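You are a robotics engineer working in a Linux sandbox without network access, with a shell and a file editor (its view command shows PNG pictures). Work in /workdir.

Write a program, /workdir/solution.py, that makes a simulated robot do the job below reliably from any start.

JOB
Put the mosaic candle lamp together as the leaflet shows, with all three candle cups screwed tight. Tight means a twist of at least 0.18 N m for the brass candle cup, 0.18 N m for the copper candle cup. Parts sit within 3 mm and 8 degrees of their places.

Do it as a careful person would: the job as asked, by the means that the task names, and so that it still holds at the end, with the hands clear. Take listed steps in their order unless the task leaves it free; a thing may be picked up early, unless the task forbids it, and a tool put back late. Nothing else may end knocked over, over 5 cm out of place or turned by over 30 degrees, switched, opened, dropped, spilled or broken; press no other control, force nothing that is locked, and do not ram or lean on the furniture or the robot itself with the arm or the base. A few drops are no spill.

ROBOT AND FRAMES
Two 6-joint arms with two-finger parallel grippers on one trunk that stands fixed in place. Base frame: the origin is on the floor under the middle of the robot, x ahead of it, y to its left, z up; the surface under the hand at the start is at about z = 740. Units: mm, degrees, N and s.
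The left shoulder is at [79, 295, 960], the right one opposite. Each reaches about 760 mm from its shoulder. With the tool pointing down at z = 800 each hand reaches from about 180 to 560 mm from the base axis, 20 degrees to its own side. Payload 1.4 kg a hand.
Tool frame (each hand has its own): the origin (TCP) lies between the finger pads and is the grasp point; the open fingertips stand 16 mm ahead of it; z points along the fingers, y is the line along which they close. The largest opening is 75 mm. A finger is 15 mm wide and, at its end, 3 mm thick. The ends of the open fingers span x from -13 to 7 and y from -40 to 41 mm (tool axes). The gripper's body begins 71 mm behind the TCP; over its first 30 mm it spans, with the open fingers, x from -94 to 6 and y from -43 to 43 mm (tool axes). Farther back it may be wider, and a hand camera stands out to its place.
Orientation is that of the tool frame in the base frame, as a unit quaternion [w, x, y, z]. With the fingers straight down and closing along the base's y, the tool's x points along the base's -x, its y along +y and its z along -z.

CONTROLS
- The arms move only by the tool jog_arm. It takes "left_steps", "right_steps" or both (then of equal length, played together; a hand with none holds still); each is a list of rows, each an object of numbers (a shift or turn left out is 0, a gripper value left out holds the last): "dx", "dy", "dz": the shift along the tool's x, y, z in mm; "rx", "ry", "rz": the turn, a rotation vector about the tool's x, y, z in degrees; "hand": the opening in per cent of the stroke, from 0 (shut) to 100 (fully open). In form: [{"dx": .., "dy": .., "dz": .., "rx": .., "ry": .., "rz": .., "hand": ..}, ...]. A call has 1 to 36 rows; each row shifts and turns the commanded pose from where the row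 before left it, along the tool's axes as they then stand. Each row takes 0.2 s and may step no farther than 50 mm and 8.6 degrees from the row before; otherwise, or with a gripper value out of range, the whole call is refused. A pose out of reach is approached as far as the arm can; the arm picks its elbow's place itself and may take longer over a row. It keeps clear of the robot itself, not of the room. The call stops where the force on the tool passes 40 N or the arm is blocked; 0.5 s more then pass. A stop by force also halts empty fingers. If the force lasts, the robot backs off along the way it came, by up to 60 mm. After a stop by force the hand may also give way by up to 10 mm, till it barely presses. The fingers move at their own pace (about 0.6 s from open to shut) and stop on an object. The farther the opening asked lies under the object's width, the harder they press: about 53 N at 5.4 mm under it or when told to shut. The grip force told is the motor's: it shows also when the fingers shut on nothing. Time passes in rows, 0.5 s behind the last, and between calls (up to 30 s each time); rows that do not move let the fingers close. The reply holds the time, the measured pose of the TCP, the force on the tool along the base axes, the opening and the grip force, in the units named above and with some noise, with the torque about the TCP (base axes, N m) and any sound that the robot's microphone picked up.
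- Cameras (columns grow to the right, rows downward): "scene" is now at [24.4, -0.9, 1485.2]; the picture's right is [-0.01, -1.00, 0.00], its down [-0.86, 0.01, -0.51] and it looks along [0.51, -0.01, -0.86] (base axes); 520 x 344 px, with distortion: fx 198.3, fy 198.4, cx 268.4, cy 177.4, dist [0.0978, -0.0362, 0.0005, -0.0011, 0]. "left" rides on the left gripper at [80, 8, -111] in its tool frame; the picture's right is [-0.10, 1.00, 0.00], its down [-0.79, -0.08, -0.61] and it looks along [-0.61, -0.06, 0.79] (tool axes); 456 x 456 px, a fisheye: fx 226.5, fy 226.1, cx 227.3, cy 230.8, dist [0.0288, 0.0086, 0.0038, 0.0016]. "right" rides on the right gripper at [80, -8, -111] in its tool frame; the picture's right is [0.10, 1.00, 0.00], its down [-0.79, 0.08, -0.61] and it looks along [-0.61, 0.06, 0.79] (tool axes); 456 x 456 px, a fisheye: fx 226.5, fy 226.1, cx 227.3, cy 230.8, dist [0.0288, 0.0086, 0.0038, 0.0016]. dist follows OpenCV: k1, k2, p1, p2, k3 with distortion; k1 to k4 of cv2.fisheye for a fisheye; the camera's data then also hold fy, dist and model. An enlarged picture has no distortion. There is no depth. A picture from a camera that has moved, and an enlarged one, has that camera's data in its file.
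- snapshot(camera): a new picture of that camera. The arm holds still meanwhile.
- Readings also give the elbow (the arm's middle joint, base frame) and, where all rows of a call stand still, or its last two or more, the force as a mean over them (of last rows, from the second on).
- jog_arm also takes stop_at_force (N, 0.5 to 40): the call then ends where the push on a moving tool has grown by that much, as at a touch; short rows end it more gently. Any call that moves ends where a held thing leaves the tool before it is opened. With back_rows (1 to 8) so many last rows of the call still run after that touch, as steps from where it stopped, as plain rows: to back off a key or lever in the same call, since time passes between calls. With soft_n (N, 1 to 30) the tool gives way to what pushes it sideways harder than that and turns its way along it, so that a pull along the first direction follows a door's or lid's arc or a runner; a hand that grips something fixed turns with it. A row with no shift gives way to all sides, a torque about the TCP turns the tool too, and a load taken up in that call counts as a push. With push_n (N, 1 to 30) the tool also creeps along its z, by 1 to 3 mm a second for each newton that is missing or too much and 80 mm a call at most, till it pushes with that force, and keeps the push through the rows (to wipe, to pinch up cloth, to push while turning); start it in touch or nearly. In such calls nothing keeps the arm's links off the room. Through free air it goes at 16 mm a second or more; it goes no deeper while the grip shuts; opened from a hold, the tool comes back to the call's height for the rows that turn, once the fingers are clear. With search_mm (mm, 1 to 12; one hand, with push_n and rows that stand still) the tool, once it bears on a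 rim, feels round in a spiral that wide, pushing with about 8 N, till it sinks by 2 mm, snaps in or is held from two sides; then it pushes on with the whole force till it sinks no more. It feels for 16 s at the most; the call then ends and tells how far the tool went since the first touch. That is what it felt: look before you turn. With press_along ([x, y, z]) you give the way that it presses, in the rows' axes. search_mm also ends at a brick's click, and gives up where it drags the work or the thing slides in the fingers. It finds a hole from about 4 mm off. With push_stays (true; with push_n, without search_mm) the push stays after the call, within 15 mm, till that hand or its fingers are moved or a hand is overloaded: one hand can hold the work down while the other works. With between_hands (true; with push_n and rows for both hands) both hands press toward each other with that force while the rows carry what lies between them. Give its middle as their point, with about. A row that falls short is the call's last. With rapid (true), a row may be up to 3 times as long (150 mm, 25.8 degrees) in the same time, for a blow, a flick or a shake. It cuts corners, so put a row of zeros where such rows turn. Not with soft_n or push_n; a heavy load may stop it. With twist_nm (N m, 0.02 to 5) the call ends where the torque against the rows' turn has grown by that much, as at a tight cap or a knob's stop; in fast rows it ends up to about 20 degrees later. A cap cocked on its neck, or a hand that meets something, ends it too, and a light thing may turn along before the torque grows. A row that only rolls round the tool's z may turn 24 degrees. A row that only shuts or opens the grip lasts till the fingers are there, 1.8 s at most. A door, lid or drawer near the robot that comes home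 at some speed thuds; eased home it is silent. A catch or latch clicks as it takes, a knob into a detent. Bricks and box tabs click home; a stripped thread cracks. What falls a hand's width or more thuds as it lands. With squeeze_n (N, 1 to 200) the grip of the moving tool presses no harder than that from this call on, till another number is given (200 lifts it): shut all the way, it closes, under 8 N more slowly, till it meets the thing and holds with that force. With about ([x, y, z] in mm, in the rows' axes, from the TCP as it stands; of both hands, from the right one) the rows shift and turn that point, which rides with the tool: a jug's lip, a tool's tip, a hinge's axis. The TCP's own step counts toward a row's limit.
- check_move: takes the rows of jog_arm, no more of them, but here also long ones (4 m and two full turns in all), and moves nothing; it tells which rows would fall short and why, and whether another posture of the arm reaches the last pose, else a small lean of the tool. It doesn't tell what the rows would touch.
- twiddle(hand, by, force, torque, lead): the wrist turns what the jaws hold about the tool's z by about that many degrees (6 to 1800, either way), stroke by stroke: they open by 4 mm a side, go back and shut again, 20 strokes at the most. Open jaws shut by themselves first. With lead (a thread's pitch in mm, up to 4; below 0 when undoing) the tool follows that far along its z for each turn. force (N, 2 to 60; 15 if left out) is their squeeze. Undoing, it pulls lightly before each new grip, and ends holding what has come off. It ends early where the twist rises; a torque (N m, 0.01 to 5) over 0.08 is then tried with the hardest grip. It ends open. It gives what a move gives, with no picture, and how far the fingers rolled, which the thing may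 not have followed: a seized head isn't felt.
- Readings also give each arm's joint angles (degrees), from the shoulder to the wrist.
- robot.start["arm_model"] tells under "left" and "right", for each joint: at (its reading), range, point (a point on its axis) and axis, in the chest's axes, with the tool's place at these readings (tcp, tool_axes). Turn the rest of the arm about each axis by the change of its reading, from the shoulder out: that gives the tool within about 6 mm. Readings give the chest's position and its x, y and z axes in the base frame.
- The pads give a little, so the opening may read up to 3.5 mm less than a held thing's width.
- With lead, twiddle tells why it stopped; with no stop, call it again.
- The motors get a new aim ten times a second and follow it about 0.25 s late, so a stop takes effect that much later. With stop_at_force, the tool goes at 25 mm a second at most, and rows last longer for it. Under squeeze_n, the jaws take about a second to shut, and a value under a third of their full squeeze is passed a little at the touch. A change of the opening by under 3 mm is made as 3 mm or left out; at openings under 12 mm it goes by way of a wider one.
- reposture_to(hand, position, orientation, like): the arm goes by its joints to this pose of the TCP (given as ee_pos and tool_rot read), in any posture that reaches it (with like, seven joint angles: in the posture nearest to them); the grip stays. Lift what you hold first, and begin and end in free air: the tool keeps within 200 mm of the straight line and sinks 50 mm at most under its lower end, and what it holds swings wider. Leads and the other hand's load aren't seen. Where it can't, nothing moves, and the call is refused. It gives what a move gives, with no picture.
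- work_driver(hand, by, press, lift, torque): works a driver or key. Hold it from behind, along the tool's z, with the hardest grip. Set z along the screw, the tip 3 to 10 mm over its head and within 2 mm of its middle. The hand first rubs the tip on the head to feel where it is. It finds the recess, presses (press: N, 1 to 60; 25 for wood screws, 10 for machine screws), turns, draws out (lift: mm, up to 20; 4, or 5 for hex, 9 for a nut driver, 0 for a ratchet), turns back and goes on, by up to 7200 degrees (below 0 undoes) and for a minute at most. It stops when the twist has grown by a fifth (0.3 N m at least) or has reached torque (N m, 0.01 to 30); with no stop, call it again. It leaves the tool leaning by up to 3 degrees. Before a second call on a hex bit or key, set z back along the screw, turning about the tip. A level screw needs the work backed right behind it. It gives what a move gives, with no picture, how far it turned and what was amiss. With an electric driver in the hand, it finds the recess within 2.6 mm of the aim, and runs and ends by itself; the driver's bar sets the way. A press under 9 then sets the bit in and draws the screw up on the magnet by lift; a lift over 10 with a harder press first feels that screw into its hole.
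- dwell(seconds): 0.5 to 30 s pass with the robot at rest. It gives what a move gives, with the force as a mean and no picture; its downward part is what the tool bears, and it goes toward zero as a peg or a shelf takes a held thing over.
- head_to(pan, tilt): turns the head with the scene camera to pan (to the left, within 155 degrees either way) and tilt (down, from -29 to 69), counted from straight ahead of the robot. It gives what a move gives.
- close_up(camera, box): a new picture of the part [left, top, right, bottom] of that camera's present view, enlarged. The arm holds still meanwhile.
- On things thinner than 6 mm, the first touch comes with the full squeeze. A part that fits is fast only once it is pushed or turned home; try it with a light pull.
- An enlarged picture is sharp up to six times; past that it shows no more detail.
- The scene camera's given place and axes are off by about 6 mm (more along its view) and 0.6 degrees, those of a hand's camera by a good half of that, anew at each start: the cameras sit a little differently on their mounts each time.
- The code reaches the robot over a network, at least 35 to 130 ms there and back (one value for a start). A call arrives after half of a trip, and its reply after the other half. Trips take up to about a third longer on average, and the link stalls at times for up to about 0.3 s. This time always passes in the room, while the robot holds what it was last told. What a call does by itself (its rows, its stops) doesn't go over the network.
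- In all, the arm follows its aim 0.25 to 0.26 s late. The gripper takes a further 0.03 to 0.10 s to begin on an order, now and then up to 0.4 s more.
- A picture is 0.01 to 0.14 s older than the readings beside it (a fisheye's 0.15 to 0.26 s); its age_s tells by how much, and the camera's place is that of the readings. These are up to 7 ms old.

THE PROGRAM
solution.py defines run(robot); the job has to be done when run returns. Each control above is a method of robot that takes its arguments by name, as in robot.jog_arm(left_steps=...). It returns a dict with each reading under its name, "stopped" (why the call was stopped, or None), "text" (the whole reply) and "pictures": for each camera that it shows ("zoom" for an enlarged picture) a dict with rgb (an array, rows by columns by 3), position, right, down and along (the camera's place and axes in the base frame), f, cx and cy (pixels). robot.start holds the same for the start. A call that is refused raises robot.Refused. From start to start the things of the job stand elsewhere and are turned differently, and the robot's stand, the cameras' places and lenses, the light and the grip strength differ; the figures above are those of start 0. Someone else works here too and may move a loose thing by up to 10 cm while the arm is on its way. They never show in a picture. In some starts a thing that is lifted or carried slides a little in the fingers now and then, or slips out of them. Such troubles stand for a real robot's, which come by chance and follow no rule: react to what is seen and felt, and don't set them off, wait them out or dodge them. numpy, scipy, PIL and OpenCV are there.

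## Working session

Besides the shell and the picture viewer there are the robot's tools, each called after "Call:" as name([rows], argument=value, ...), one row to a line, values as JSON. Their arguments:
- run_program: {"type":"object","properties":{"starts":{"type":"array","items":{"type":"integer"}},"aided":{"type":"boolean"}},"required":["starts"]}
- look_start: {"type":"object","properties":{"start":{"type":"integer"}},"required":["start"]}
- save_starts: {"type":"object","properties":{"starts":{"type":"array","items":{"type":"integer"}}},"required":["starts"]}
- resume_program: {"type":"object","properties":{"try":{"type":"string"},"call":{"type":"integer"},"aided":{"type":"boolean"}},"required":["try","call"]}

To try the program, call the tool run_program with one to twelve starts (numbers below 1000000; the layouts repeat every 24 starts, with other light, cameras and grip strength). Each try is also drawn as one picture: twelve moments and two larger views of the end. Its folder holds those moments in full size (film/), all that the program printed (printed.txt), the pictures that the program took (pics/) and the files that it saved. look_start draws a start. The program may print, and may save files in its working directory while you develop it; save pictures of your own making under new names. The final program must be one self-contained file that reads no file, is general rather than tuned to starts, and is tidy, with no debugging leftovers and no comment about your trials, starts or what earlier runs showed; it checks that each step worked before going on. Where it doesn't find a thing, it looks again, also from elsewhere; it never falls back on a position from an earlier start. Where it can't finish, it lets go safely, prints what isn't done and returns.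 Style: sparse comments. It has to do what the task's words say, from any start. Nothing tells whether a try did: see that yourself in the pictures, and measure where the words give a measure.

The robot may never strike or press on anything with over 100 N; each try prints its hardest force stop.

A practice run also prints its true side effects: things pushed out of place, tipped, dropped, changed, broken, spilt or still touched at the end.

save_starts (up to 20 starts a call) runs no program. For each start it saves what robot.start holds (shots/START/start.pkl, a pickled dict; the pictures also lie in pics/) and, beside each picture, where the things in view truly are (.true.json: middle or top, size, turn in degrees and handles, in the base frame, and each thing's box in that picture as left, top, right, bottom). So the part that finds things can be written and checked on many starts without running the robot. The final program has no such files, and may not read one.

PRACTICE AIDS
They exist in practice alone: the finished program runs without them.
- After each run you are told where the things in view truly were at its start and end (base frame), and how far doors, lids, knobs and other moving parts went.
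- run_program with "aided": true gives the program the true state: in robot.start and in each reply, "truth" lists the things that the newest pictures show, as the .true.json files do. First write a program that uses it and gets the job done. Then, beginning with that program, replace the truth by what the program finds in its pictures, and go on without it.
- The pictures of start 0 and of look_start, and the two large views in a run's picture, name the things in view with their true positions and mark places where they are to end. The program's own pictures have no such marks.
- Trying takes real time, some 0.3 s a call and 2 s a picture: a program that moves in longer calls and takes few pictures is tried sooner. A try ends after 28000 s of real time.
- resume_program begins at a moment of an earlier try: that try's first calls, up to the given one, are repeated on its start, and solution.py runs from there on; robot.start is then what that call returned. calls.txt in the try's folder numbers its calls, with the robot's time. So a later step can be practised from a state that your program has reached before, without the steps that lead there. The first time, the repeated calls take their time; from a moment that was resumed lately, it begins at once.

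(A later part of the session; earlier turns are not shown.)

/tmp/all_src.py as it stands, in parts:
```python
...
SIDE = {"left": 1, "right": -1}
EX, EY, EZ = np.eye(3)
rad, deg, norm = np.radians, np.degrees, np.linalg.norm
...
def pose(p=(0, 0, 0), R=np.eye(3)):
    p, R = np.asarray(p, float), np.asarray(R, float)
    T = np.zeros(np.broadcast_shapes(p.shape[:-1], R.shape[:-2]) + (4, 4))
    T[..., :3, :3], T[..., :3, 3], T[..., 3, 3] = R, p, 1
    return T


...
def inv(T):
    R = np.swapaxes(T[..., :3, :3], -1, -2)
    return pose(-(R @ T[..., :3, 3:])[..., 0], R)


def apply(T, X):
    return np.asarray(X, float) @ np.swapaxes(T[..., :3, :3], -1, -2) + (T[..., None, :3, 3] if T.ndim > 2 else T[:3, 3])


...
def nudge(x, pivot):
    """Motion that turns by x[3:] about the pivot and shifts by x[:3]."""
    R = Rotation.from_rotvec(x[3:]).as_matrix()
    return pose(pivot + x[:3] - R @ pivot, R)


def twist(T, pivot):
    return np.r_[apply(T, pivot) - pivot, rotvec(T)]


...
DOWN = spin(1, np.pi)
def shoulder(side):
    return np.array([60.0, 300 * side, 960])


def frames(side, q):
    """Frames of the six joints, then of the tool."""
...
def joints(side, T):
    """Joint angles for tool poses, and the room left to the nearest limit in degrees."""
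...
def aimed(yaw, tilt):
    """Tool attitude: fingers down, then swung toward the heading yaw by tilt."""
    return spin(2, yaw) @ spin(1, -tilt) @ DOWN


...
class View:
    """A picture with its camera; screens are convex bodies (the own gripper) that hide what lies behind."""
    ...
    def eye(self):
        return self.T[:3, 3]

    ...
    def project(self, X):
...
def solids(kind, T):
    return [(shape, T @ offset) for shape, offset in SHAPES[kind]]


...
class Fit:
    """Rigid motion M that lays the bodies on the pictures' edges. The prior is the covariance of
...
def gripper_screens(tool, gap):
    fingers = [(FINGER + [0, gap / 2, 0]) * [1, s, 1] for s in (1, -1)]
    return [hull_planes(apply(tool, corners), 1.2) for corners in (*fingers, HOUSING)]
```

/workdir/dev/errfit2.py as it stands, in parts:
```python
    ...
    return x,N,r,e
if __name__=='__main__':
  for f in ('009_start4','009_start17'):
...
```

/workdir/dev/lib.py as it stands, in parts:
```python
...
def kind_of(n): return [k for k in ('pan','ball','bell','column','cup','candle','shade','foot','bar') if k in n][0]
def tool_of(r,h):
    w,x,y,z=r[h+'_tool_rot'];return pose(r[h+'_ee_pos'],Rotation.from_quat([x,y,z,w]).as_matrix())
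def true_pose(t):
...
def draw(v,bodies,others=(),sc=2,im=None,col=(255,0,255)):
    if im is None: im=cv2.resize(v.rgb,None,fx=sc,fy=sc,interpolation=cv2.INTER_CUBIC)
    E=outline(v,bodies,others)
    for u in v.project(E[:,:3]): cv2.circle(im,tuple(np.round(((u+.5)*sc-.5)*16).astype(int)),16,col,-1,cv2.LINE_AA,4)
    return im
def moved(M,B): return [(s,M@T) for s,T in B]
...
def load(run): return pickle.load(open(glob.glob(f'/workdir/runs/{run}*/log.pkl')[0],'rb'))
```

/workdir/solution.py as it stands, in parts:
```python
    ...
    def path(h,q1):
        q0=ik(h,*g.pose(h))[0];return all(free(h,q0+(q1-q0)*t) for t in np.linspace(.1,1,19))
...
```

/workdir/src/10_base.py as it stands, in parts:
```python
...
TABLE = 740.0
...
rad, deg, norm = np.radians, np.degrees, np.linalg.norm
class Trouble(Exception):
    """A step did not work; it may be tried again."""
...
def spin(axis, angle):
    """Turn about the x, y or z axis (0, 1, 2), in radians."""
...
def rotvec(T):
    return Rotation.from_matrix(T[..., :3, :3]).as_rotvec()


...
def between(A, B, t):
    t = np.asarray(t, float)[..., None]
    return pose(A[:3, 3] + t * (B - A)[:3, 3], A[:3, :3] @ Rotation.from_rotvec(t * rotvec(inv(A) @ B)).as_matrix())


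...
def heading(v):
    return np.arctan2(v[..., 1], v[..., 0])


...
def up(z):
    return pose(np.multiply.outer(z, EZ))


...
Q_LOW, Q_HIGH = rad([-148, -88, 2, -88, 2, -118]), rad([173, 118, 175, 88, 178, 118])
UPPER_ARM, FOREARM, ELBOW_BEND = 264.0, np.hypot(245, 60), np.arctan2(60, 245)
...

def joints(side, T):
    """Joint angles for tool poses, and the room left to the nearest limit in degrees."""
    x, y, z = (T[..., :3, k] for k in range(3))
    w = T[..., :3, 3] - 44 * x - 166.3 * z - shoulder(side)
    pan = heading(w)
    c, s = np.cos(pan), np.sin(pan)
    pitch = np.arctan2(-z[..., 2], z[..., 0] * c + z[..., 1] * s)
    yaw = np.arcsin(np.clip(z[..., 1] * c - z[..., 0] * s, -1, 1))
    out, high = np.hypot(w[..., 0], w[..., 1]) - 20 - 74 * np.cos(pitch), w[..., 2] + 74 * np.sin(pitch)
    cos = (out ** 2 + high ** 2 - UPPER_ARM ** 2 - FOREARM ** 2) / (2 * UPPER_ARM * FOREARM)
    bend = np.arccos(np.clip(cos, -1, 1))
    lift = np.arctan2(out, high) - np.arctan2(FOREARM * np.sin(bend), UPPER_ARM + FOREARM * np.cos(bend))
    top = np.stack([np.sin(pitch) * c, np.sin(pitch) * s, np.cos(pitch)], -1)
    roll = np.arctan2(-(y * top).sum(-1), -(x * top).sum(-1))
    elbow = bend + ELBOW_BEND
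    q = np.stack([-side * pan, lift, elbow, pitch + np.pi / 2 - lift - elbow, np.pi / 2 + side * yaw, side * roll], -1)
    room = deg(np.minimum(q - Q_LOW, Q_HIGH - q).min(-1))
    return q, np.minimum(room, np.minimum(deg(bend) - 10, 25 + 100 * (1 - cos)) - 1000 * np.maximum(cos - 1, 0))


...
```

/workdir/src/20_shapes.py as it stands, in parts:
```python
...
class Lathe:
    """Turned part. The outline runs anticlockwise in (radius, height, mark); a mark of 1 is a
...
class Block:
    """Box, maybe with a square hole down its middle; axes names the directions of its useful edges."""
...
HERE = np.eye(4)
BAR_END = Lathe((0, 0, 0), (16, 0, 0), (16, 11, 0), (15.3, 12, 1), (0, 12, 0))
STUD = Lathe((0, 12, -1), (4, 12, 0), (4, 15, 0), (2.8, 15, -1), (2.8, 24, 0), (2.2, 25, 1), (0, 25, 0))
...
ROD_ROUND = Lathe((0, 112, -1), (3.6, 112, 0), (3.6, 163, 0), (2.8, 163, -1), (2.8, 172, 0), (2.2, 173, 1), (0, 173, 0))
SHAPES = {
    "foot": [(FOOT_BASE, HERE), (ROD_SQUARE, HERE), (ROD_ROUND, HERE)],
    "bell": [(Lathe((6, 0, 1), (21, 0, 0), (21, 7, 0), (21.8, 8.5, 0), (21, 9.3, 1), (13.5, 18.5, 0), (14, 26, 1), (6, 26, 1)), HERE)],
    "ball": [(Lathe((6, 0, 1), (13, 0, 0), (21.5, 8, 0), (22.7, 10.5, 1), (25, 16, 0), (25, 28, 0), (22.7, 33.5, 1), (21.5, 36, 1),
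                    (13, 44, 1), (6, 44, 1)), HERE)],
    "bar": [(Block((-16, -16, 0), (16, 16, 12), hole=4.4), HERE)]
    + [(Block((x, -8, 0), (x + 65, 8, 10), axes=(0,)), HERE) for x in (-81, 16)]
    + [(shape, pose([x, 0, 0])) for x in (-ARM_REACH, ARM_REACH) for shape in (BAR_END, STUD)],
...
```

View /tmp/a.png

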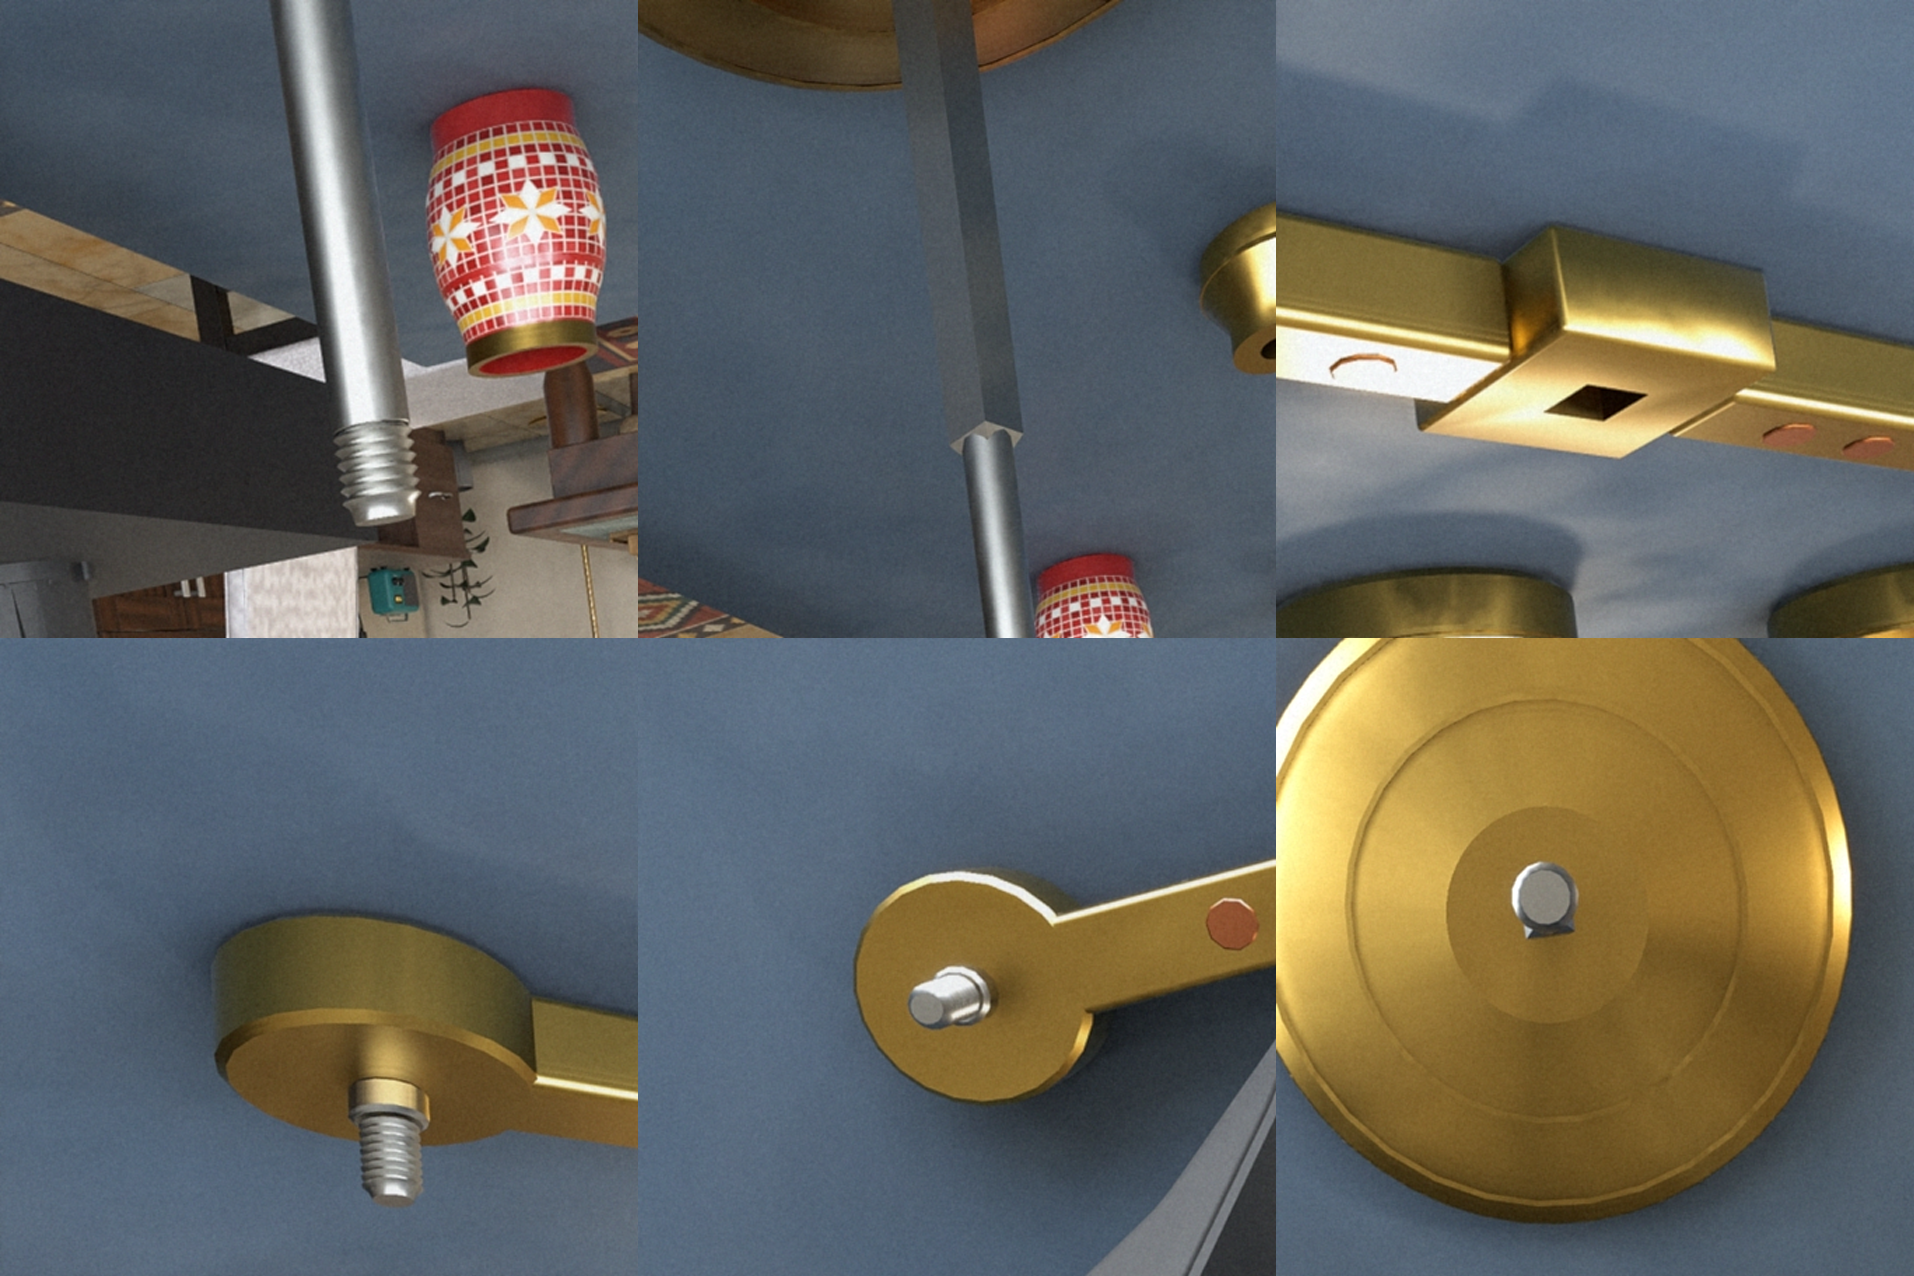

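```bash
cd /workdir; cat > /tmp/m.py <<'E'
import sys; sys.path.insert(0,'/workdir/dev')
from lib import *
for run in ('009_start4','009_start17','008_start2'):
  L=load(run)
  for h in SIDE:
    C=tool_of(L[0][2],h);out=[];q0=joints(SIDE[h],C)[0];dq=None
    for n,k,r in L:
        if n=='jog_arm' and h+'_steps' in k:
            for w in k[h+'_steps']:
                C=C@pose([w.get(a,0) for a in('dx','dy','dz')],Rotation.from_rotvec(rad([w.get(a,0) for a in('rx','ry','rz')])).as_matrix())
            q1=joints(SIDE[h],C)[0];dq=q1-q0;q0=q1;qa=joints(SIDE[h],tool_of(r,h))[0]
        if n=='dwell' and dq is not None:
            q=joints(SIDE[h],tool_of(r,h))[0]
            out.append(np.r_[deg(q0-qa)*np.sign(dq),deg(q0-q)*np.sign(dq),deg(dq)]);dq=None
    if len(out)>4:
        o=np.array(out);print(run,h,len(o));
        for a in (0,6): print('  ',np.percentile(o[:,a:a+6],[15,50,85],axis=0).T.round(2).tolist())
p=L[0][2]['pictures']['left'];np.set_printoptions(precision=7);print(p['right'],p['position'],p['f'],p['cx'],p['dist'])
for n in range(0,20,3):
    s=pickle.load(open(f'/workdir/shots/{n}/start.pkl','rb'));p=s['pictures']['left']
    T=inv(tool_of(s,'left'))@View(p).T;print(s['chest position'],T[:3,3].round(1),T[:3,2].round(3),p['f'],p['cx'],p['cy'],s['pictures']['scene']['position'])
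E
python3 /tmp/m.py
```

```text
009_start4 left 27
   [[-0.12, 0.13, 0.3], [0.08, 0.34, 0.5], [-0.12, 0.33, 0.57], [0.47, 0.97, 1.73], [0.66, 1.2, 1.45], [0.76, 1.17, 1.77]]
   [[-0.15, 0.04, 0.24], [0.05, 0.23, 0.45], [-0.12, 0.21, 0.47], [0.24, 0.41, 0.84], [0.35, 0.55, 0.71], [0.26, 0.44, 0.69]]
009_start4 right 27
   [[-0.08, 0.04, 0.26], [0.09, 0.33, 0.51], [0.01, 0.28, 0.6], [0.42, 0.76, 1.39], [0.47, 0.83, 1.4], [0.96, 1.47, 1.94]]
   [[-0.13, 0.02, 0.2], [-0.07, 0.25, 0.41], [-0.11, 0.13, 0.45], [0.19, 0.41, 0.66], [0.4, 0.51, 0.63], [0.31, 0.53, 0.75]]
009_start17 left 27
   [[-0.15, 0.03, 0.11], [-0.01, 0.25, 0.56], [-0.13, 0.15, 0.47], [0.42, 0.85, 2.01], [0.44, 0.9, 1.47], [0.8, 1.81, 2.09]]
   [[-0.21, -0.02, 0.05], [-0.04, 0.15, 0.39], [-0.08, 0.03, 0.28], [0.16, 0.43, 0.76], [0.26, 0.38, 0.52], [0.41, 0.54, 0.7]]
009_start17 right 27
   [[-0.01, 0.1, 0.24], [-0.1, 0.16, 0.39], [-0.22, 0.07, 0.38], [0.22, 0.78, 1.3], [0.55, 1.03, 1.47], [0.79, 1.59, 2.08]]
   [[-0.15, 0.07, 0.18], [-0.05, 0.08, 0.35], [-0.34, -0.05, 0.31], [0.07, 0.29, 0.63], [0.27, 0.42, 0.68], [0.47, 0.64, 0.8]]
008_start2 left 9
   [[-0.09, 0.17, 0.31], [0.1, 0.26, 0.64], [-0.04, 0.32, 0.5], [0.76, 1.02, 1.96], [0.66, 1.04, 1.36], [0.95, 1.36, 1.72]]
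   [[-0.23, 0.1, 0.28], [-0.05, 0.15, 0.65], [-0.05, 0.2, 0.35], [-0.13, 0.34, 0.61], [0.32, 0.5, 0.62], [0.24, 0.48, 0.65]]
[0.1077 0.9941 0.0036] [ 239.6  109.1 1072.9] 226.5 227.3 [0.0288 0.0086 0.0038 0.0016]
[0.1, 0.0, 960.0] [  79.5    7.1 -110.7] [-0.608 -0.062  0.791] 226.5 227.3 230.8 [  24.4   -0.9 1485.2]
[-0.1, -0.1, 959.9] [  79.5    7.  -110.9] [-0.611 -0.057  0.79 ] 226.5 227.3 230.8 [  23.2    1.3 1484.1]
[-0.3, 0.1, 959.9] [  79.2    7.6 -111.2] [-0.61  -0.059  0.79 ] 226.5 227.3 230.8 [  28.     7.5 1489.7]
[-0.2, 0.1, 960.1] [  79.7    7.1 -111.2] [-0.608 -0.059  0.792] 226.5 227.3 230.8 [  26.9   29.4 1494.9]
[0.1, 0.0, 960.0] [  80.1    7.2 -110.8] [-0.611 -0.06   0.79 ] 226.5 227.3 230.8 [  25.1    1.1 1486.1]
[-0.0, -0.1, 960.0] [  81.2    8.5 -110.8] [-0.61 -0.06  0.79] 226.5 227.3 230.8 [  25.5   -8.6 1487. ]
[0.1, -0.0, 959.9] [  79.4    8.4 -110.6] [-0.608 -0.06   0.792] 226.5 227.3 230.8 [  26.     0.7 1486.9]
```

```bash
cd /workdir; cat > src/40_belief.py <<'E'


# ---------------------------------------------------------------- what is known of arms, cameras and things

# Per arm: joint offsets, sag of the two wrist joints, the arm's mount, the hand camera's mount.
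ARM_GUESS = np.r_[np.zeros(6), rad([.45, .5]), 0, 0, 0, 0, rad(-1), 0, np.zeros(6)]
ARM_DOUBT = np.r_[rad([.7, 1, 1.3, 2.5, 2, 2, .3, .3]), 15, 10, 6, rad([.4, .4, .5]), 2.5, 2.5, 3.5, rad([.3, .3, .3])]
SCENE_DOUBT = np.r_[5, 5, 9, rad([.5, .5, .5])]
LENS = np.array([80, 0, -111.0])


def droop(side, q, x):
    """True less read joint angles."""
    F = frames(side, q)
    weight = apply(F[6], [[-35, 0, -115]])[..., 0, :]
    load = [np.cross(weight - F[j][..., :3, 3], -EZ)[..., None, :] @ axis[..., None] / 100
            for j, axis in ((3, F[3][..., :3, 1]), (4, side * F[4][..., :3, 2]))]
    return x[:6] + (load[0] * x[6] * np.eye(6)[3] + load[1] * x[7] * np.eye(6)[4])[..., 0, :]


def true_tool(side, q, x):
    return nudge(x[8:14], shoulder(side)) @ frames(side, q + droop(side, q, x))[6]


class Belief:
    """Kalman filter over the errors of arms and cameras and the places (x, y, turn) of things."""

    def __init__(self):
        self.x, self.P = np.zeros(0), np.zeros((0, 0))

    def add(self, guess, doubt):
        first = len(self.x)
        self.x, self.P = np.r_[self.x, guess], np.pad(self.P, (0, len(guess)))
        slot = np.arange(first, len(self.x))
        self.reset(slot, guess, doubt)
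        return slot

    def reset(self, slot, guess, doubt):
        self.x[slot], self.P[slot], self.P[:, slot] = guess, 0, 0
        self.P[slot, slot] = np.square(doubt)

    def slopes(self, slot, model, pivot):
        """How the twist of a modelled pose about the pivot depends on the state."""
        H, x = np.zeros((6, len(self.x))), self.x[slot]
        back = inv(model(x))
        H[:, slot] = np.transpose([twist(model(x + d) @ back, pivot) for d in np.eye(len(x)) * 1e-5]) * 1e5
        return H

    def learn(self, H, spread, found, left):
        """Takes in a twist that was expected within spread and is now known within left."""
        gain = self.P @ H.T @ np.linalg.inv(spread)
        self.x = self.x + gain @ found
        self.P = self.P - gain @ (spread - left) @ gain.T
        self.P = (self.P + self.P.T) / 2
E
cat > dev/ekftest.py <<'E'
from lib import *
import errfit2
for f in ('009_start4','009_start17'):
    P=pickle.load(open(f'cam2_{f}.pkl','rb'))
    for h,s in SIDE.items():
        b=Belief();sl=b.add(ARM_GUESS,ARM_DOUBT);out=[]
        for o in P:
            if not o or o['h']!=h or o['match']<.6: continue
            model=lambda x:true_tool(s,o['q'],x)@nudge(x[14:],LENS)
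            piv=o['true'][:3,3];H=b.slopes(sl,model,piv);z=twist(o['true']@inv(model(b.x[sl])),piv)
            R=o['cov']*4+np.diag(np.square([.5,.5,.5,.002,.002,.002]));S=H@b.P@H.T+R
            b.learn(H,S,z,np.zeros((6,6)));out.append(np.r_[z[:3],deg(z[3:]),np.sqrt(z@np.linalg.solve(S,z)/6)])
        print(f,h);print(np.array(out)[:8]);x=b.x;print(deg(x[:8]),x[8:11],deg(x[11:14]),x[14:17],deg(x[17:]))
        print(np.array([(true_tool(s,joints(s,T)[0],x)-T)[:3,3] for T in [pose([a,s*c,d])@DOWN for a,c,d in((350,200,960),(350,200,800),(450,300,800),(350,0,800),(300,450,800))]]).round(1).tolist())
E
cd dev; python3 ekftest.py
```

```text
009_start4 left
[[ 0.09 -2.89 -3.87 -1.68 -0.68  0.01  0.4 ]
 [-0.21 -0.37 -0.38  0.44  0.38  0.1   0.37]
 [-1.74  2.18 -2.92 -0.64 -0.24  0.09  0.86]
 [-0.74  1.13  0.88  0.07 -0.13  0.15  0.8 ]
 [ 1.32  0.95  1.05  0.35  0.26  0.19  0.98]
 [-3.59  0.18 -3.37 -0.21 -0.    0.44  1.74]
 [-0.6  -1.5  -1.08  0.23 -0.13 -0.22  1.07]
 [ 0.03  0.2   0.11  0.25 -0.26 -0.03  0.95]]
[-0.04  0.57 -0.01 -1.43 -0.78  0.95  0.54  1.13] [-5.76  1.59 -1.05] [ 0.07 -1.02  0.05] [ 1.17 -0.14  3.33] [-0.08 -0.09 -0.02]
[[-0.2, -2.6, 0.4], [1.1, -1.9, 0.4], [1.8, -0.6, 1.2], [-0.4, -3.1, -0.5], [2.1, 1.4, -0.3]]
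009_start4 right
[[-3.38 -6.66 -7.29 -2.    2.12 -2.47  0.61]
 [ 1.75 -6.28  3.64  0.24 -0.39  0.02  0.89]
 [ 0.48 -0.8  -2.11  0.43 -0.08 -0.15  1.19]
 [-0.5  -0.79 -1.49 -0.09  0.06  0.15  0.83]
 [ 0.68  1.77  0.08  0.25 -0.06  0.17  0.96]
 [-1.33  3.26  0.96 -0.59 -0.11  0.06  1.43]
 [ 1.15  3.24 -0.58  0.28  0.22  0.17  1.45]
 [-0.64 -0.07  0.08 -0.23 -0.01  0.18  0.7 ]]
[-0.01  1.31 -0.32  1.21  0.06  2.65  0.6   0.76] [ 3.36 -1.59 -2.26] [ 0.13 -1.36  0.01] [ 1.51  1.38 -2.32] [-0.24  0.39 -0.03]
[[0.2, -0.8, 0.3], [1.2, -1.3, 0.0], [0.6, 0.6, 0.4], [2.5, -4.0, -2.0], [1.6, 3.7, -1.2]]
009_start17 left
[[-2.9  -8.11  2.27 -1.54 -2.57  2.38  0.79]
 [ 0.24  3.47 -0.77  0.08  0.09  0.51  1.27]
 [-3.07 -1.43 -2.67  0.49  0.64 -0.42  0.86]
 [-2.43  0.44  0.23  0.21 -0.08 -0.04  0.87]
 [ 0.33 -1.02 -0.08  0.06 -0.07  0.04  0.34]
 [-0.33  2.12 -1.77  0.06 -0.15 -0.02  1.22]
 [-0.69  0.81  0.5  -0.16 -0.31  0.14  0.9 ]
 [ 0.99  1.95  0.21  0.14  0.41  0.17  1.44]]
[ 0.26  1.26 -0.12 -3.37  1.79  2.2   0.22  0.67] [-13.67  -1.17   2.6 ] [-0.18 -0.98 -0.14] [ 1.76 -0.1  -1.63] [-0.26 -0.18 -0.05]
[[1.3, -4.2, -0.4], [1.0, -3.8, -0.6], [0.6, -1.0, -0.7], [-0.9, -9.1, -2.2], [-2.0, 4.7, -0.6]]
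009_start17 right
[[ -4.21  -6.51 -11.88  -1.82   4.36  -0.1    0.72]
 [ -0.49   2.79  -4.02  -0.2   -0.61   0.46   1.18]
 [  0.14   2.61  -0.6   -0.09   0.33  -0.04   0.71]
 [ -0.07   0.53  -0.89  -0.06   0.26  -0.16   0.72]
 [  0.73   0.46   0.71   0.06  -0.08   0.1    0.72]
 [ -1.08   2.21  -0.11  -0.14  -0.24   0.31   1.23]
 [ -0.73  -2.07   1.86   0.41   0.43  -0.15   1.  ]
 [  0.98  -0.41   1.27   0.03   0.35   0.14   0.81]]
[ 0.36  0.08  1.53  3.06  1.6  -0.04  0.19  0.62] [18.43  0.03 -3.45] [-0.04 -0.92  0.19] [ 3.64 -0.68 -4.51] [-0.19 -0.11 -0.  ]
[[0.2, -7.5, -2.4], [-1.0, -8.7, -1.1], [-1.2, -1.2, 0.3], [5.1, -15.7, -3.3], [-0.7, 9.0, -0.8]]
```

```bash
cd /workdir; cat > /tmp/m.py <<'E'
import sys; sys.path.insert(0,'/workdir/dev')
from lib import *
yaws=np.arange(-180,180,5.)
def rng(ok):
    y=yaws[ok&(yaws>=0)];return '%4d..%4d'%(y.min(),y.max()) if len(y) else '    -     '
for tilt,zs in ((-25,(765,850,950)),(-15,(765,850,950)),(0,(765,)),(0,(880,905)),(0,(930,950)),(0,(975,1000)),(20,(765,)),(45,(765,)),(60,(780,)),(45,(900,1040)),(70,(900,1040)),(-40,(770,800))):
    print('tilt',tilt,'z',zs)
    s=''
    for d in (200,250,300,350,400,440,480,520,560,600,650,700):
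        ok=np.ones(len(yaws),bool)
        for z in zs: ok&=joints(1,pose([60+d,300,z])@aimed(rad(yaws),rad(tilt)))[1]>5
        if ok.any(): s+=' %d:%s'%(d,rng(ok).replace(' ',''))
    print('  ',s)
E
python3 /tmp/m.py
```

```text
tilt -25 z (765, 850, 950)
    200:45..135 250:55..135 300:65..130 350:75..125 400:85..125 440:95..120 480:105..120 520:115..120
tilt -15 z (765, 850, 950)
    200:0..135 250:0..130 300:45..125 350:65..125 400:80..120 440:95..120 480:105..120 520:120..120
tilt 0 z (765,)
    200:0..120 250:0..120 300:0..120 350:0..115 400:0..115 440:0..115 480:0..115 520:80..115
tilt 0 z (880, 905)
    200:0..120 250:0..120 300:0..120 350:0..115 400:0..115 440:10..115 480:90..115
tilt 0 z (930, 950)
    200:0..120 250:0..120 300:0..120 350:0..115 400:20..115 440:95..115
tilt 0 z (975, 1000)
    200:0..110 250:0..120 300:0..120 350:90..115
tilt 20 z (765,)
    200:0..105 250:0..105 300:0..105 350:0..105 400:0..105 440:0..105 480:0..110 520:0..100 560:0..40
tilt 45 z (765,)
    200:45..80 250:25..85 300:0..90 350:0..90 400:0..90 440:0..95 480:0..95 520:0..85 560:0..70 600:0..55 650:0..30
tilt 60 z (780,)
    200:50..65 250:40..70 300:20..75 350:0..80 400:0..80 440:0..85 480:0..85 520:0..80 560:0..70 600:0..65 650:0..50 700:0..25
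tilt 45 z (900, 1040)
    200:0..55 250:0..65 300:0..70 350:0..70 400:0..70 440:0..65 480:0..60 520:0..50 560:0..30
tilt 70 z (900, 1040)
    200:35..45 250:35..55 300:20..65 350:0..65 400:0..70 440:0..70 480:0..70 520:0..65 560:0..60 600:0..50 650:0..35 700:0..0
tilt -40 z (770, 800)
    200:0..135 250:0..140 300:35..130 350:55..130 400:70..125 440:80..125 480:90..120 520:100..120 560:110..120 600:120..120
```

```bash
cd /workdir; cat > src/50_robot.py <<'E'


# ---------------------------------------------------------------- arms and cameras

STROKE = 75.0


class Rig:
    """The link to the robot, with its newest readings."""

    def __init__(self, robot):
        self.robot, self.reply, self.belief = robot, robot.start, Belief()
        self.arms = [Arm(self, name) for name in SIDE]
        self.head = Head(self)

    def call(self, name, **arguments):
        try:
            reply = getattr(self.robot, name)(**arguments)
        except self.robot.Refused as refusal:
            raise Trouble(f"{name} refused: {refusal}") from None
        if "left_ee_pos" in reply:
            self.reply = reply
        return reply

    def picture(self, camera, box=None):
        if box is None:
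            return self.call("snapshot", camera=camera)["pictures"][camera]
        return self.call("close_up", camera=camera, box=[int(b) for b in box])["pictures"]["zoom"]


class Camera:
    """Takes pictures and places them where the camera is believed to be."""

    def view(self, picture):
        read = View(picture).T
        view = View(picture, screens=self.screens())
        view.camera, view.slot, view.model = self, self.slot, self.model(read)
        view.T = view.model(self.rig.belief.x[self.slot])
        return view

    def blind_view(self):
        view = View(self.sample, screens=self.screens())
        view.T = self.model(self.camera_read)(self.rig.belief.x[self.slot])
        return view

    def snapshot(self):
        return self.view(self.rig.picture(self.name))

    def close_up(self, points):
        wide = self.blind_view()
        U = wide.project(points)
        half = np.clip(((U.max(0) - U.min(0)) / wide.size).max() / 2, 1 / 12, .36) * wide.size
        middle = np.clip((U.max(0) + U.min(0)) / 2, half + 1, wide.size - half - 1)
        return self.view(self.rig.picture(self.name, np.r_[middle - half, middle + half]))


class Head(Camera):
    def __init__(self, rig):
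        self.rig, self.name, self.sample = rig, "scene", rig.reply["pictures"]["scene"]
        self.slot = rig.belief.add(np.zeros(6), SCENE_DOUBT)

    @property
    def camera_read(self):
        return View(self.sample).T

    def model(self, read):
        return lambda x: read @ nudge(x, np.zeros(3))

    def screens(self):
        return []

    def turn(self, pan, tilt):
        self.rig.call("head_to", pan=pan, tilt=tilt)
        self.rig.call("dwell", seconds=.5)
        self.sample = self.rig.picture("scene")
        return self.view(self.sample)


class Arm(Camera):
    def __init__(self, rig, name):
        self.rig, self.name, self.side, self.sample = rig, name, SIDE[name], rig.reply["pictures"][name]
        self.mount, self.aim, self.load = inv(self.read) @ View(self.sample).T, self.read, None
        belief = rig.belief
        self.slot = belief.add(ARM_GUESS, ARM_DOUBT)
        # The readings are truest in the middle of the arm's own side of the table.
        middle = pose([430, 300 * self.side, 800]) @ DOWN
        q = joints(self.side, middle)[0]
        H = belief.slopes(self.slot, lambda x: true_tool(self.side, q, x), middle[:3, 3])[:3]
        belief.learn(H, H @ belief.P @ H.T + 9 * np.eye(3), (middle - true_tool(self.side, q, self.errors))[:3, 3], 0)

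    def reading(self, key):
        return self.rig.reply[f"{self.name}_{key}"]

    @property
    def read(self):
        return pose(self.reading("ee_pos"), Rotation.from_quat(np.roll(self.reading("tool_rot"), -1)).as_matrix())

    @property
    def q(self):
        return joints(self.side, self.read)[0]

    @property
    def gap(self):
        return self.reading("finger_gap")

    @property
    def errors(self):
        return self.rig.belief.x[self.slot]

    @property
    def tool(self):
        return true_tool(self.side, self.q, self.errors)

    @property
    def camera_read(self):
        return self.read @ self.mount

    def model(self, read):
        q = joints(self.side, read @ inv(self.mount))[0]
        return lambda x: true_tool(self.side, q, x) @ nudge(x[14:], LENS) @ self.mount

    def screens(self):
        return gripper_screens(self.tool, self.gap)

    def solve(self, T):
        """Joint readings at which the tool truly stands at T, and the room left to the limits."""
        x = self.errors
        q, room = joints(self.side, inv(nudge(x[8:14], shoulder(self.side))) @ T, lambda q: droop(self.side, q, x))
        return q, room

    def reading_at(self, T):
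        return frames(self.side, self.solve(T)[0])[6]

    def play(self, path, opening=None, rest=1, **options):
        """Commands these poses (as read) row by row; tells why it stopped early, if it did."""
        path = np.array([self.aim, *path])
        steps = inv(path[:-1]) @ path[1:]
        rows = [dict(zip(("dx", "dy", "dz", "rx", "ry", "rz"), map(float, [*s[:3, 3], *deg(rotvec(s))]))) for s in steps]
        rows += [{"dz": 0.0} for _ in range(rest)]
        if opening is not None:
            rows[0]["hand"] = float(np.clip(opening / STROKE, 0, 1) * 100)
        for first in range(0, len(rows), 36):
            stopped = self.rig.call("jog_arm", **{self.name + "_steps": rows[first:first + 36]}, **options)["stopped"]
            if stopped:
                break
        self.aim = self.read if stopped or "push_n" in options else path[-1]
        return stopped

    def shift(self, start, end, pace=25, **options):
        """Moves the command along a straight line by as much as takes the tool from start to end."""
        count = int(max(norm((end - start)[:3, 3]) / pace, deg(norm(rotvec(inv(start) @ end))) / 7)) + 1
        path = self.reading_at(between(start, end, np.arange(count + 1) / count))
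        return self.play(path[1:] @ inv(path[0]) @ self.aim, **options)

    def line(self, T, **options):
        return self.shift(self.tool, T, **options)

    def miss(self, T):
        d = inv(T) @ self.tool
        return norm(d[:3, 3]) + deg(norm(rotvec(d)))

    def settle(self, T, within=1.0, tries=5):
        for _ in range(tries):
            if self.miss(T) < within:
                break
            self.line(T)

    def sweep(self, stations, **options):
        """Moves through these joint angles."""
        path, q = [], self.q
        for goal in stations:
            count = 1
            while True:
                poses = frames(self.side, np.linspace(q, goal, count + 1))[6]
                steps = inv(poses[:-1]) @ poses[1:]
                if norm(steps[:, :3, 3], axis=1).max() < 36 and deg(norm(rotvec(steps), axis=1)).max() < 7.5:
                    break
                count += 1
            path, q = [*path, *poses[1:]], goal
        lag = between(inv(self.read) @ self.aim, HERE, np.minimum(np.arange(1, len(path) + 1) / 6, 1))
        stopped = self.play(np.array(path) @ lag, rest=3, **options)
        self.aim = between(self.aim, self.read, .3)
        return stopped

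    def fingers(self, opening, **options):
        self.play([], opening, **options)
E
python3 - <<'E'
import re
s=open('/workdir/src/10_base.py').read()
s=s.replace('def joints(side, T):','def joints(side, T, error=None):')
s=s.replace("""    room = deg(np.minimum(q - Q_LOW""","""    if error:
        q = q - error(q - error(q))
        bend = q[..., 2] - ELBOW_BEND
    room = deg(np.minimum(q - Q_LOW""")
open('/workdir/src/10_base.py','w').write(s)
s=open('/workdir/src/20_shapes.py').read()
a=s.index('BAR_END =');b=s.index('SHAPES = {')
s=s[:a]+'''BAR_END = Lathe((0, 0, 0), (16, 0, 0), (16, 11, 0), (15.2, 12, 1), (0, 12, 0))
STUD = Lathe((0, 12, -1), (3.8, 12, 0), (3.8, 15, 0), (2.9, 15, -1), (2.9, 24.3, 0), (2.3, 25, 1), (0, 25, 0))
FOOT_BASE = Lathe((0, 0, 0), (72, 0, 0), (72, 7, 0), (68, 11.5, 0), (45, 19, 0), (22, 25, 0), (22, 30, 1), (0, 30, 0))
ROD_SQUARE = Block((-4, -4, 30), (4, 4, 112), axes=(2,))
ROD_ROUND = Lathe((0, 112, -1), (3.9, 112, 0), (3.9, 171.5, 0), (3.1, 172.5, 1), (0, 172.5, 0))
'''+s[b:]
s=s.replace('Block((-16, -16, 0), (16, 16, 12), hole=4.4)','Block((-15, -16, 0), (15, 16, 12), hole=4.4)').replace('Block((x, -8, 0), (x + 65, 8, 10), axes=(0,)), HERE) for x in (-81, 16)','Block((x, -7.3, 0), (x + 66, 7.3, 11.6), axes=(0,)), HERE) for x in (-81, 15)')
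open('/workdir/src/20_shapes.py','w').write(s)
E
cat > src/60_things.py <<'E'


# ---------------------------------------------------------------- things, and looking at them

PLAY = np.square([.5, .5, .4, *rad([.12, .12, .12])])


class Thing:
    """A part. It lies on the table (at its own place), rides on the lamp, or is in a hand;
    seat is its pose on that carrier."""

    def __init__(self, belief, kind, colour, place, seat=HERE, doubt=(10, 10, .2)):
        self.belief, self.kind, self.colour = belief, kind, colour
        self.slot, self.seat, self.carrier = belief.add(place, doubt), seat, None

    def __str__(self):
        return f"{self.colour} {self.kind}".strip()

    def model(self, x):
        return pose([x[0], x[1], TABLE]) @ spin(2, x[2]) @ self.seat

    @property
    def T(self):
        if self.carrier is None:
            return self.model(self.belief.x[self.slot])
        return (self.carrier.tool if isinstance(self.carrier, Arm) else self.carrier.T) @ self.seat

    @property
    def bodies(self):
        return solids(self.kind, self.T)

    @property
    def middle(self):
        return apply(self.T, [0, 0, HEIGHT[self.kind] / 2])

    def corners(self, margin=0):
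        low, high = np.array(EXTENT[self.kind]) + [[-margin], [margin]]
        return apply(self.T, np.where(np.indices((2, 2, 2)).reshape(3, -1).T, high, low))


def sight(belief, views, thing, bodies, pivot, others=(), search=0, slack=0):
    """Fits the bodies, which go with the thing, to views taken from one place."""
    view = views[0]
    for each in views:
        each.T = each.model(belief.x[each.slot])
    H = belief.slopes(thing.slot, thing.model, pivot) - belief.slopes(view.slot, view.model, pivot)
    spread = H @ belief.P @ H.T + np.diag(PLAY + np.square(slack))
    fit = Fit(views, bodies, pivot, spread, search, others)
    fit.lesson = H, spread, twist(fit.M, pivot), np.linalg.inv(fit.info / 4 + fit.prior)
    return fit
E
cat >> src/20_shapes.py <<'E'
EXTENT = {kind: (np.min([T[:3, 3] + s.low for s, T in parts], 0), np.max([T[:3, 3] + s.high for s, T in parts], 0))
          for kind, parts in SHAPES.items()}
HEIGHT = {kind: high[2] for kind, (_, high) in EXTENT.items()}
E
cat > dev/exp.py <<'E'
from lib import *
import json,time
class Tap:
    def __init__(s,robot): s.robot=robot;s.start=robot.start;s.Refused=robot.Refused;s.log=[('start',{},robot.start)];s.truth=robot.start.get('truth')
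    def __getattr__(s,n):
        def f(**k):
            r=getattr(s.robot,n)(**k);s.log.append((n,k,r));s.truth=r.get('truth') or s.truth
            if r.get('stopped'): say('   STOP',len(s.log)-1,n,r['stopped'])
            return r
        return f
    def save(s): pickle.dump(s.log,open('log.pkl','wb'))
def say(*a):
    with open('notes.txt','a') as f: print(*a,file=f)
def things_from_truth(rig,truth):
    out=[]
    for t in truth:
        k=kind_of(t['name']);seat=HERE;x=[*t['centre'][:2],rad(t['yaw'])]
        if k=='cup': seat=up(13.5)@spin(1,rad(88))@up(-17)
        th=Thing(rig.belief,k,t['name'].split()[0],x,seat,(.6,.6,.02));out.append(th)
    return out
def tw(v): return np.r_[v[:3],deg(v[3:])].round(2)
def show(name,views,bodies,M=HERE,others=()):
    save([draw(v,moved(M,bodies),others,sc=1.5) for v in views],name+'.png')
E
cat > solution.py <<'E'
import sys; sys.path.insert(0,'/workdir/dev')
from exp import *
def run(robot):
    tap=Tap(robot);rig=Rig(tap);b=rig.belief;L,R=rig.arms
    th=things_from_truth(rig,tap.truth);foot=th[0];bell=[t for t in th if t.kind=='bell'][0]
    def look(arm,t,name,search=0,bodies=None,pts=None):
        v=arm.close_up(t.corners(search+4) if pts is None else pts);B=bodies or t.bodies
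        oth=[x for o in th if o is not t for x in o.bodies]
        f=sight(b,[v],t,B,t.middle,oth,search);show(name,[v],B,f.M,oth)
        say('look',name,'%.2f'%f.match,tw(f.lesson[2]))
        if f.match>.4: b.learn(*f.lesson)
        return f
    def go(arm,T):
        q,room=arm.solve(T);assert room>1,room;arm.sweep([q])
    try:
        L.line(up(30)@L.tool);go(L,pose([230,480,1050])@aimed(rad(45),rad(20)))
        rad0=lambda p:heading(p-shoulder(-1))
        # calibrate on a few things
        go(R,pose([400,-200,960])@aimed(rad(20),0))
        for i,t in enumerate([t for t in th if t.kind in('bell','column','shade') and t.T[0,3]>380 and t.T[0,3]<560]): look(R,t,f'a{i}',25 if i==0 else 8)
        G=bell.T@up(0);yaw=rad0(G[:3,3])-rad(100);G=pose(G[:3,3]+[0,0,22])@aimed(yaw,rad(-25))
        go(R,up(120)@G);look(R,bell,'b0',10);look(R,foot,'b1',5)
        R.line(up(45)@G);look(R,bell,'b2',5)
        # settle response
        rng=np.random.default_rng(1)
        for k in range(10):
            T=pose(rng.uniform(-1,1,3)*[8,8,5]*(1 if k<6 else .15))@up(45)@G;out=[]
            for i in range(5):
                R.line(T);out.append(tw(twist(R.tool@inv(T),T[:3,3])))
            v=R.close_up(bell.corners(4));f=sight(b,[v],bell,bell.bodies,bell.middle)
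            say(k,'seen',tw(f.lesson[2]),'%.2f'%f.match);say(np.array(out))
        look(R,bell,'b3',3)
        G=pose(bell.T[:3,3]+[0,0,22])@aimed(yaw,rad(-25))
        R.settle(up(45)@G);R.line(G,pace=10);R.settle(G);say('at grasp',tw(twist(R.tool@inv(G),G[:3,3])),R.reading('wrist_force'))
        R.snapshot();R.fingers(0);say('gap',R.gap,R.reading('grip_force'),R.reading('wrist_force'),tw(twist(R.tool@inv(G),G[:3,3])))
        bell.seat=inv(R.tool)@bell.T;bell.carrier=R
        R.line(up(40)@G);say('gap',R.gap,R.reading('wrist_force'))
        v=R.close_up(bell.corners(5));f=Fit([v],bell.bodies,bell.middle,[3,3,3,.05,.05,.05],4);show('held',[v],bell.bodies,f.M);say('held',f.match,tw(twist(f.M,bell.middle)))
        say([t for t in tap.truth if 'bell' in t['name']],bell.middle)
        pickle.dump((b.x,b.P,bell.seat,R.aim),open('state.pkl','wb'))
    finally: tap.save()
E
cat > dev/mock.py <<'E'
import sys,pickle,json,runpy,copy,os
sys.path.insert(0,'/workdir/dev')
from lib import *
class Mock:
    class Refused(Exception): pass
    def __init__(s,n):
        s.start=pickle.load(open(f'/workdir/shots/{n}/start.pkl','rb'));s.start['truth']=json.load(open(f'/workdir/shots/{n}/pics/000_scene.true.json'))['things']
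        s.r={k:v for k,v in s.start.items() if k!='pictures'};s.calls=0
        s.mount={h:inv(tool_of(s.r,h))@View(s.start['pictures'][h]).T for h in SIDE}
    def reply(s): s.calls+=1;return copy.deepcopy(s.r)
    def jog_arm(s,**k):
        for h in SIDE:
            T=tool_of(s.r,h)
            assert len(k.get(h+'_steps',[]))<=36
            for w in k.get(h+'_steps',[]):
                d=[w.get(a,0) for a in ('dx','dy','dz')];t=[w.get(a,0) for a in ('rx','ry','rz')]
                assert norm(d)<=50 and (norm(t)<=8.6 or k.get('rapid') or (t[0]==t[1]==0 and abs(t[2])<=24)),w
                T=T@pose(d,Rotation.from_rotvec(rad(t)).as_matrix())
                if joints(SIDE[h],T)[1]<-3: print('mock: unreachable',h,T[:3,3],deg(joints(SIDE[h],T)[0]))
                if 'hand' in w: s.r[h+'_finger_gap']=.75*w['hand']
            s.r[h+'_ee_pos']=list(T[:3,3]);x=Rotation.from_matrix(T[:3,:3]).as_quat();s.r[h+'_tool_rot']=[x[3],*x[:3]]
        return s.reply()
    def pic(s,c):
        p=dict(s.start['pictures'][c]);p['rgb']=p['rgb']*0
        if c in SIDE:
            T=tool_of(s.r,c)@s.mount[c];p.update(position=T[:3,3],right=T[:3,0],down=T[:3,1],along=T[:3,2])
        return p
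    def snapshot(s,camera): s.calls+=1;return dict(pictures={camera:s.pic(camera)},truth=s.start['truth'])
    def close_up(s,camera,box): s.calls+=1;return dict(pictures={'zoom':s.pic(camera)},truth=s.start['truth'])
    def __getattr__(s,n): return lambda **k:s.reply()
if __name__=='__main__':
    os.makedirs('/tmp/mock',exist_ok=True);os.chdir('/tmp/mock')
    for n in sys.argv[1:]:
        if os.path.exists('notes.txt'): os.remove('notes.txt')
        m=Mock(int(n));runpy.run_path('/workdir/solution.py')['run'](m);print(n,m.calls)
E
python3 dev/mock.py 3 && head -20 /tmp/mock/notes.txt
```

```text
3 78
look a0 0.00 [ 0.  0.  0. -0.  0.  0.]
look a1 0.00 [0. 0. 0. 0. 0. 0.]
look a2 0.00 [0. 0. 0. 0. 0. 0.]
look b0 0.00 [ 0.  0.  0.  0. -0.  0.]
look b1 0.00 [ 0.  0.  0. -0.  0.  0.]
look b2 0.00 [ 0.  0.  0. -0.  0.  0.]
0 seen [0. 0. 0. 0. 0. 0.] 0.00
[[-0. -0. -0. -0.  0. -0.]
 [ 0.  0.  0.  0.  0. -0.]
 [-0.  0. -0.  0. -0. -0.]
 [ 0. -0. -0. -0. -0. -0.]
 [ 0. -0.  0. -0. -0. -0.]]
1 seen [0. 0. 0. 0. 0. 0.] 0.00
[[ 0.  0.  0.  0. -0.  0.]
 [-0. -0. -0. -0. -0.  0.]
 [ 0.  0. -0.  0. -0. -0.]
 [-0.  0.  0.  0.  0.  0.]
 [-0.  0.  0.  0. -0. -0.]]
2 seen [0. 0. 0. 0. 0. 0.] 0.00
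[[-0. -0. -0. -0.  0. -0.]
```

Call:
run_program(starts=[3], aided=true)

```text
start 3: the program ran to its end; ended at 73 s after 83 calls; force stops 0; side effects: candle bell is still touched; picture: runs/010_start3/film.png
truly, at the start (base frame, mm): lamp foot middle [365.0, 64.0, 826.0], turned -66.0 degrees; brass bell middle [394.0, -120.0, 753.0], turned 3.0 degrees; painted ball middle [577.0, 135.0, 762.0], turned -16.0 degrees; arm bar middle [420.0, 420.0, 752.0], turned 169.0 degrees; brass column middle [503.0, -72.0, 762.0], turned -124.0 degrees; drip pan middle [550.0, 303.0, 746.0], turned -149.0 degrees; short candle middle [649.0, -326.0, 761.0], turned -90.0 degrees; blue mosaic shade middle [686.0, -25.0, 780.0], turned 2.0 degrees; drip pan middle [447.0, 292.0, 746.0], turned 169.0 degrees; short candle middle [445.0, -370.0, 761.0], turned -3.0 degrees; blue mosaic shade middle [511.0, -233.0, 780.0], turned -2.0 degrees; drip pan middle [643.0, 308.0, 746.0], turned 176.0 degrees; short candle middle [495.0, 27.0, 761.0], turned -115.0 degrees; red mosaic shade middle [273.0, -326.0, 780.0], turned -57.0 degrees; brass candle cup middle [634.0, 45.0, 754.0], turned 88.0 degrees; brass candle cup middle [474.0, -143.0, 754.0], turned -166.0 degrees
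truly, at the end (base frame, mm): lamp foot middle [365.0, 64.0, 826.0], turned -66.0 degrees; brass bell middle [395.0, -124.0, 786.0], turned 2.0 degrees; painted ball middle [577.0, 135.0, 762.0], turned -16.0 degrees; arm bar middle [420.0, 420.0, 752.0], turned 169.0 degrees; brass column middle [503.0, -72.0, 762.0], turned -124.0 degrees; drip pan middle [550.0, 303.0, 746.0], turned -149.0 degrees; short candle middle [649.0, -326.0, 761.0], turned -90.0 degrees; blue mosaic shade middle [686.0, -25.0, 780.0], turned 2.0 degrees; drip pan middle [447.0, 292.0, 746.0], turned 169.0 degrees; short candle middle [445.0, -370.0, 761.0], turned -3.0 degrees; blue mosaic shade middle [511.0, -233.0, 780.0], turned -2.0 degrees; drip pan middle [643.0, 308.0, 746.0], turned 176.0 degrees; short candle middle [495.0, 27.0, 761.0], turned -115.0 degrees; red mosaic shade middle [273.0, -326.0, 780.0], turned -57.0 degrees; brass candle cup middle [634.0, 45.0, 754.0], turned 88.0 degrees; brass candle cup middle [480.0, -164.0, 754.0], turned -83.0 degrees
```

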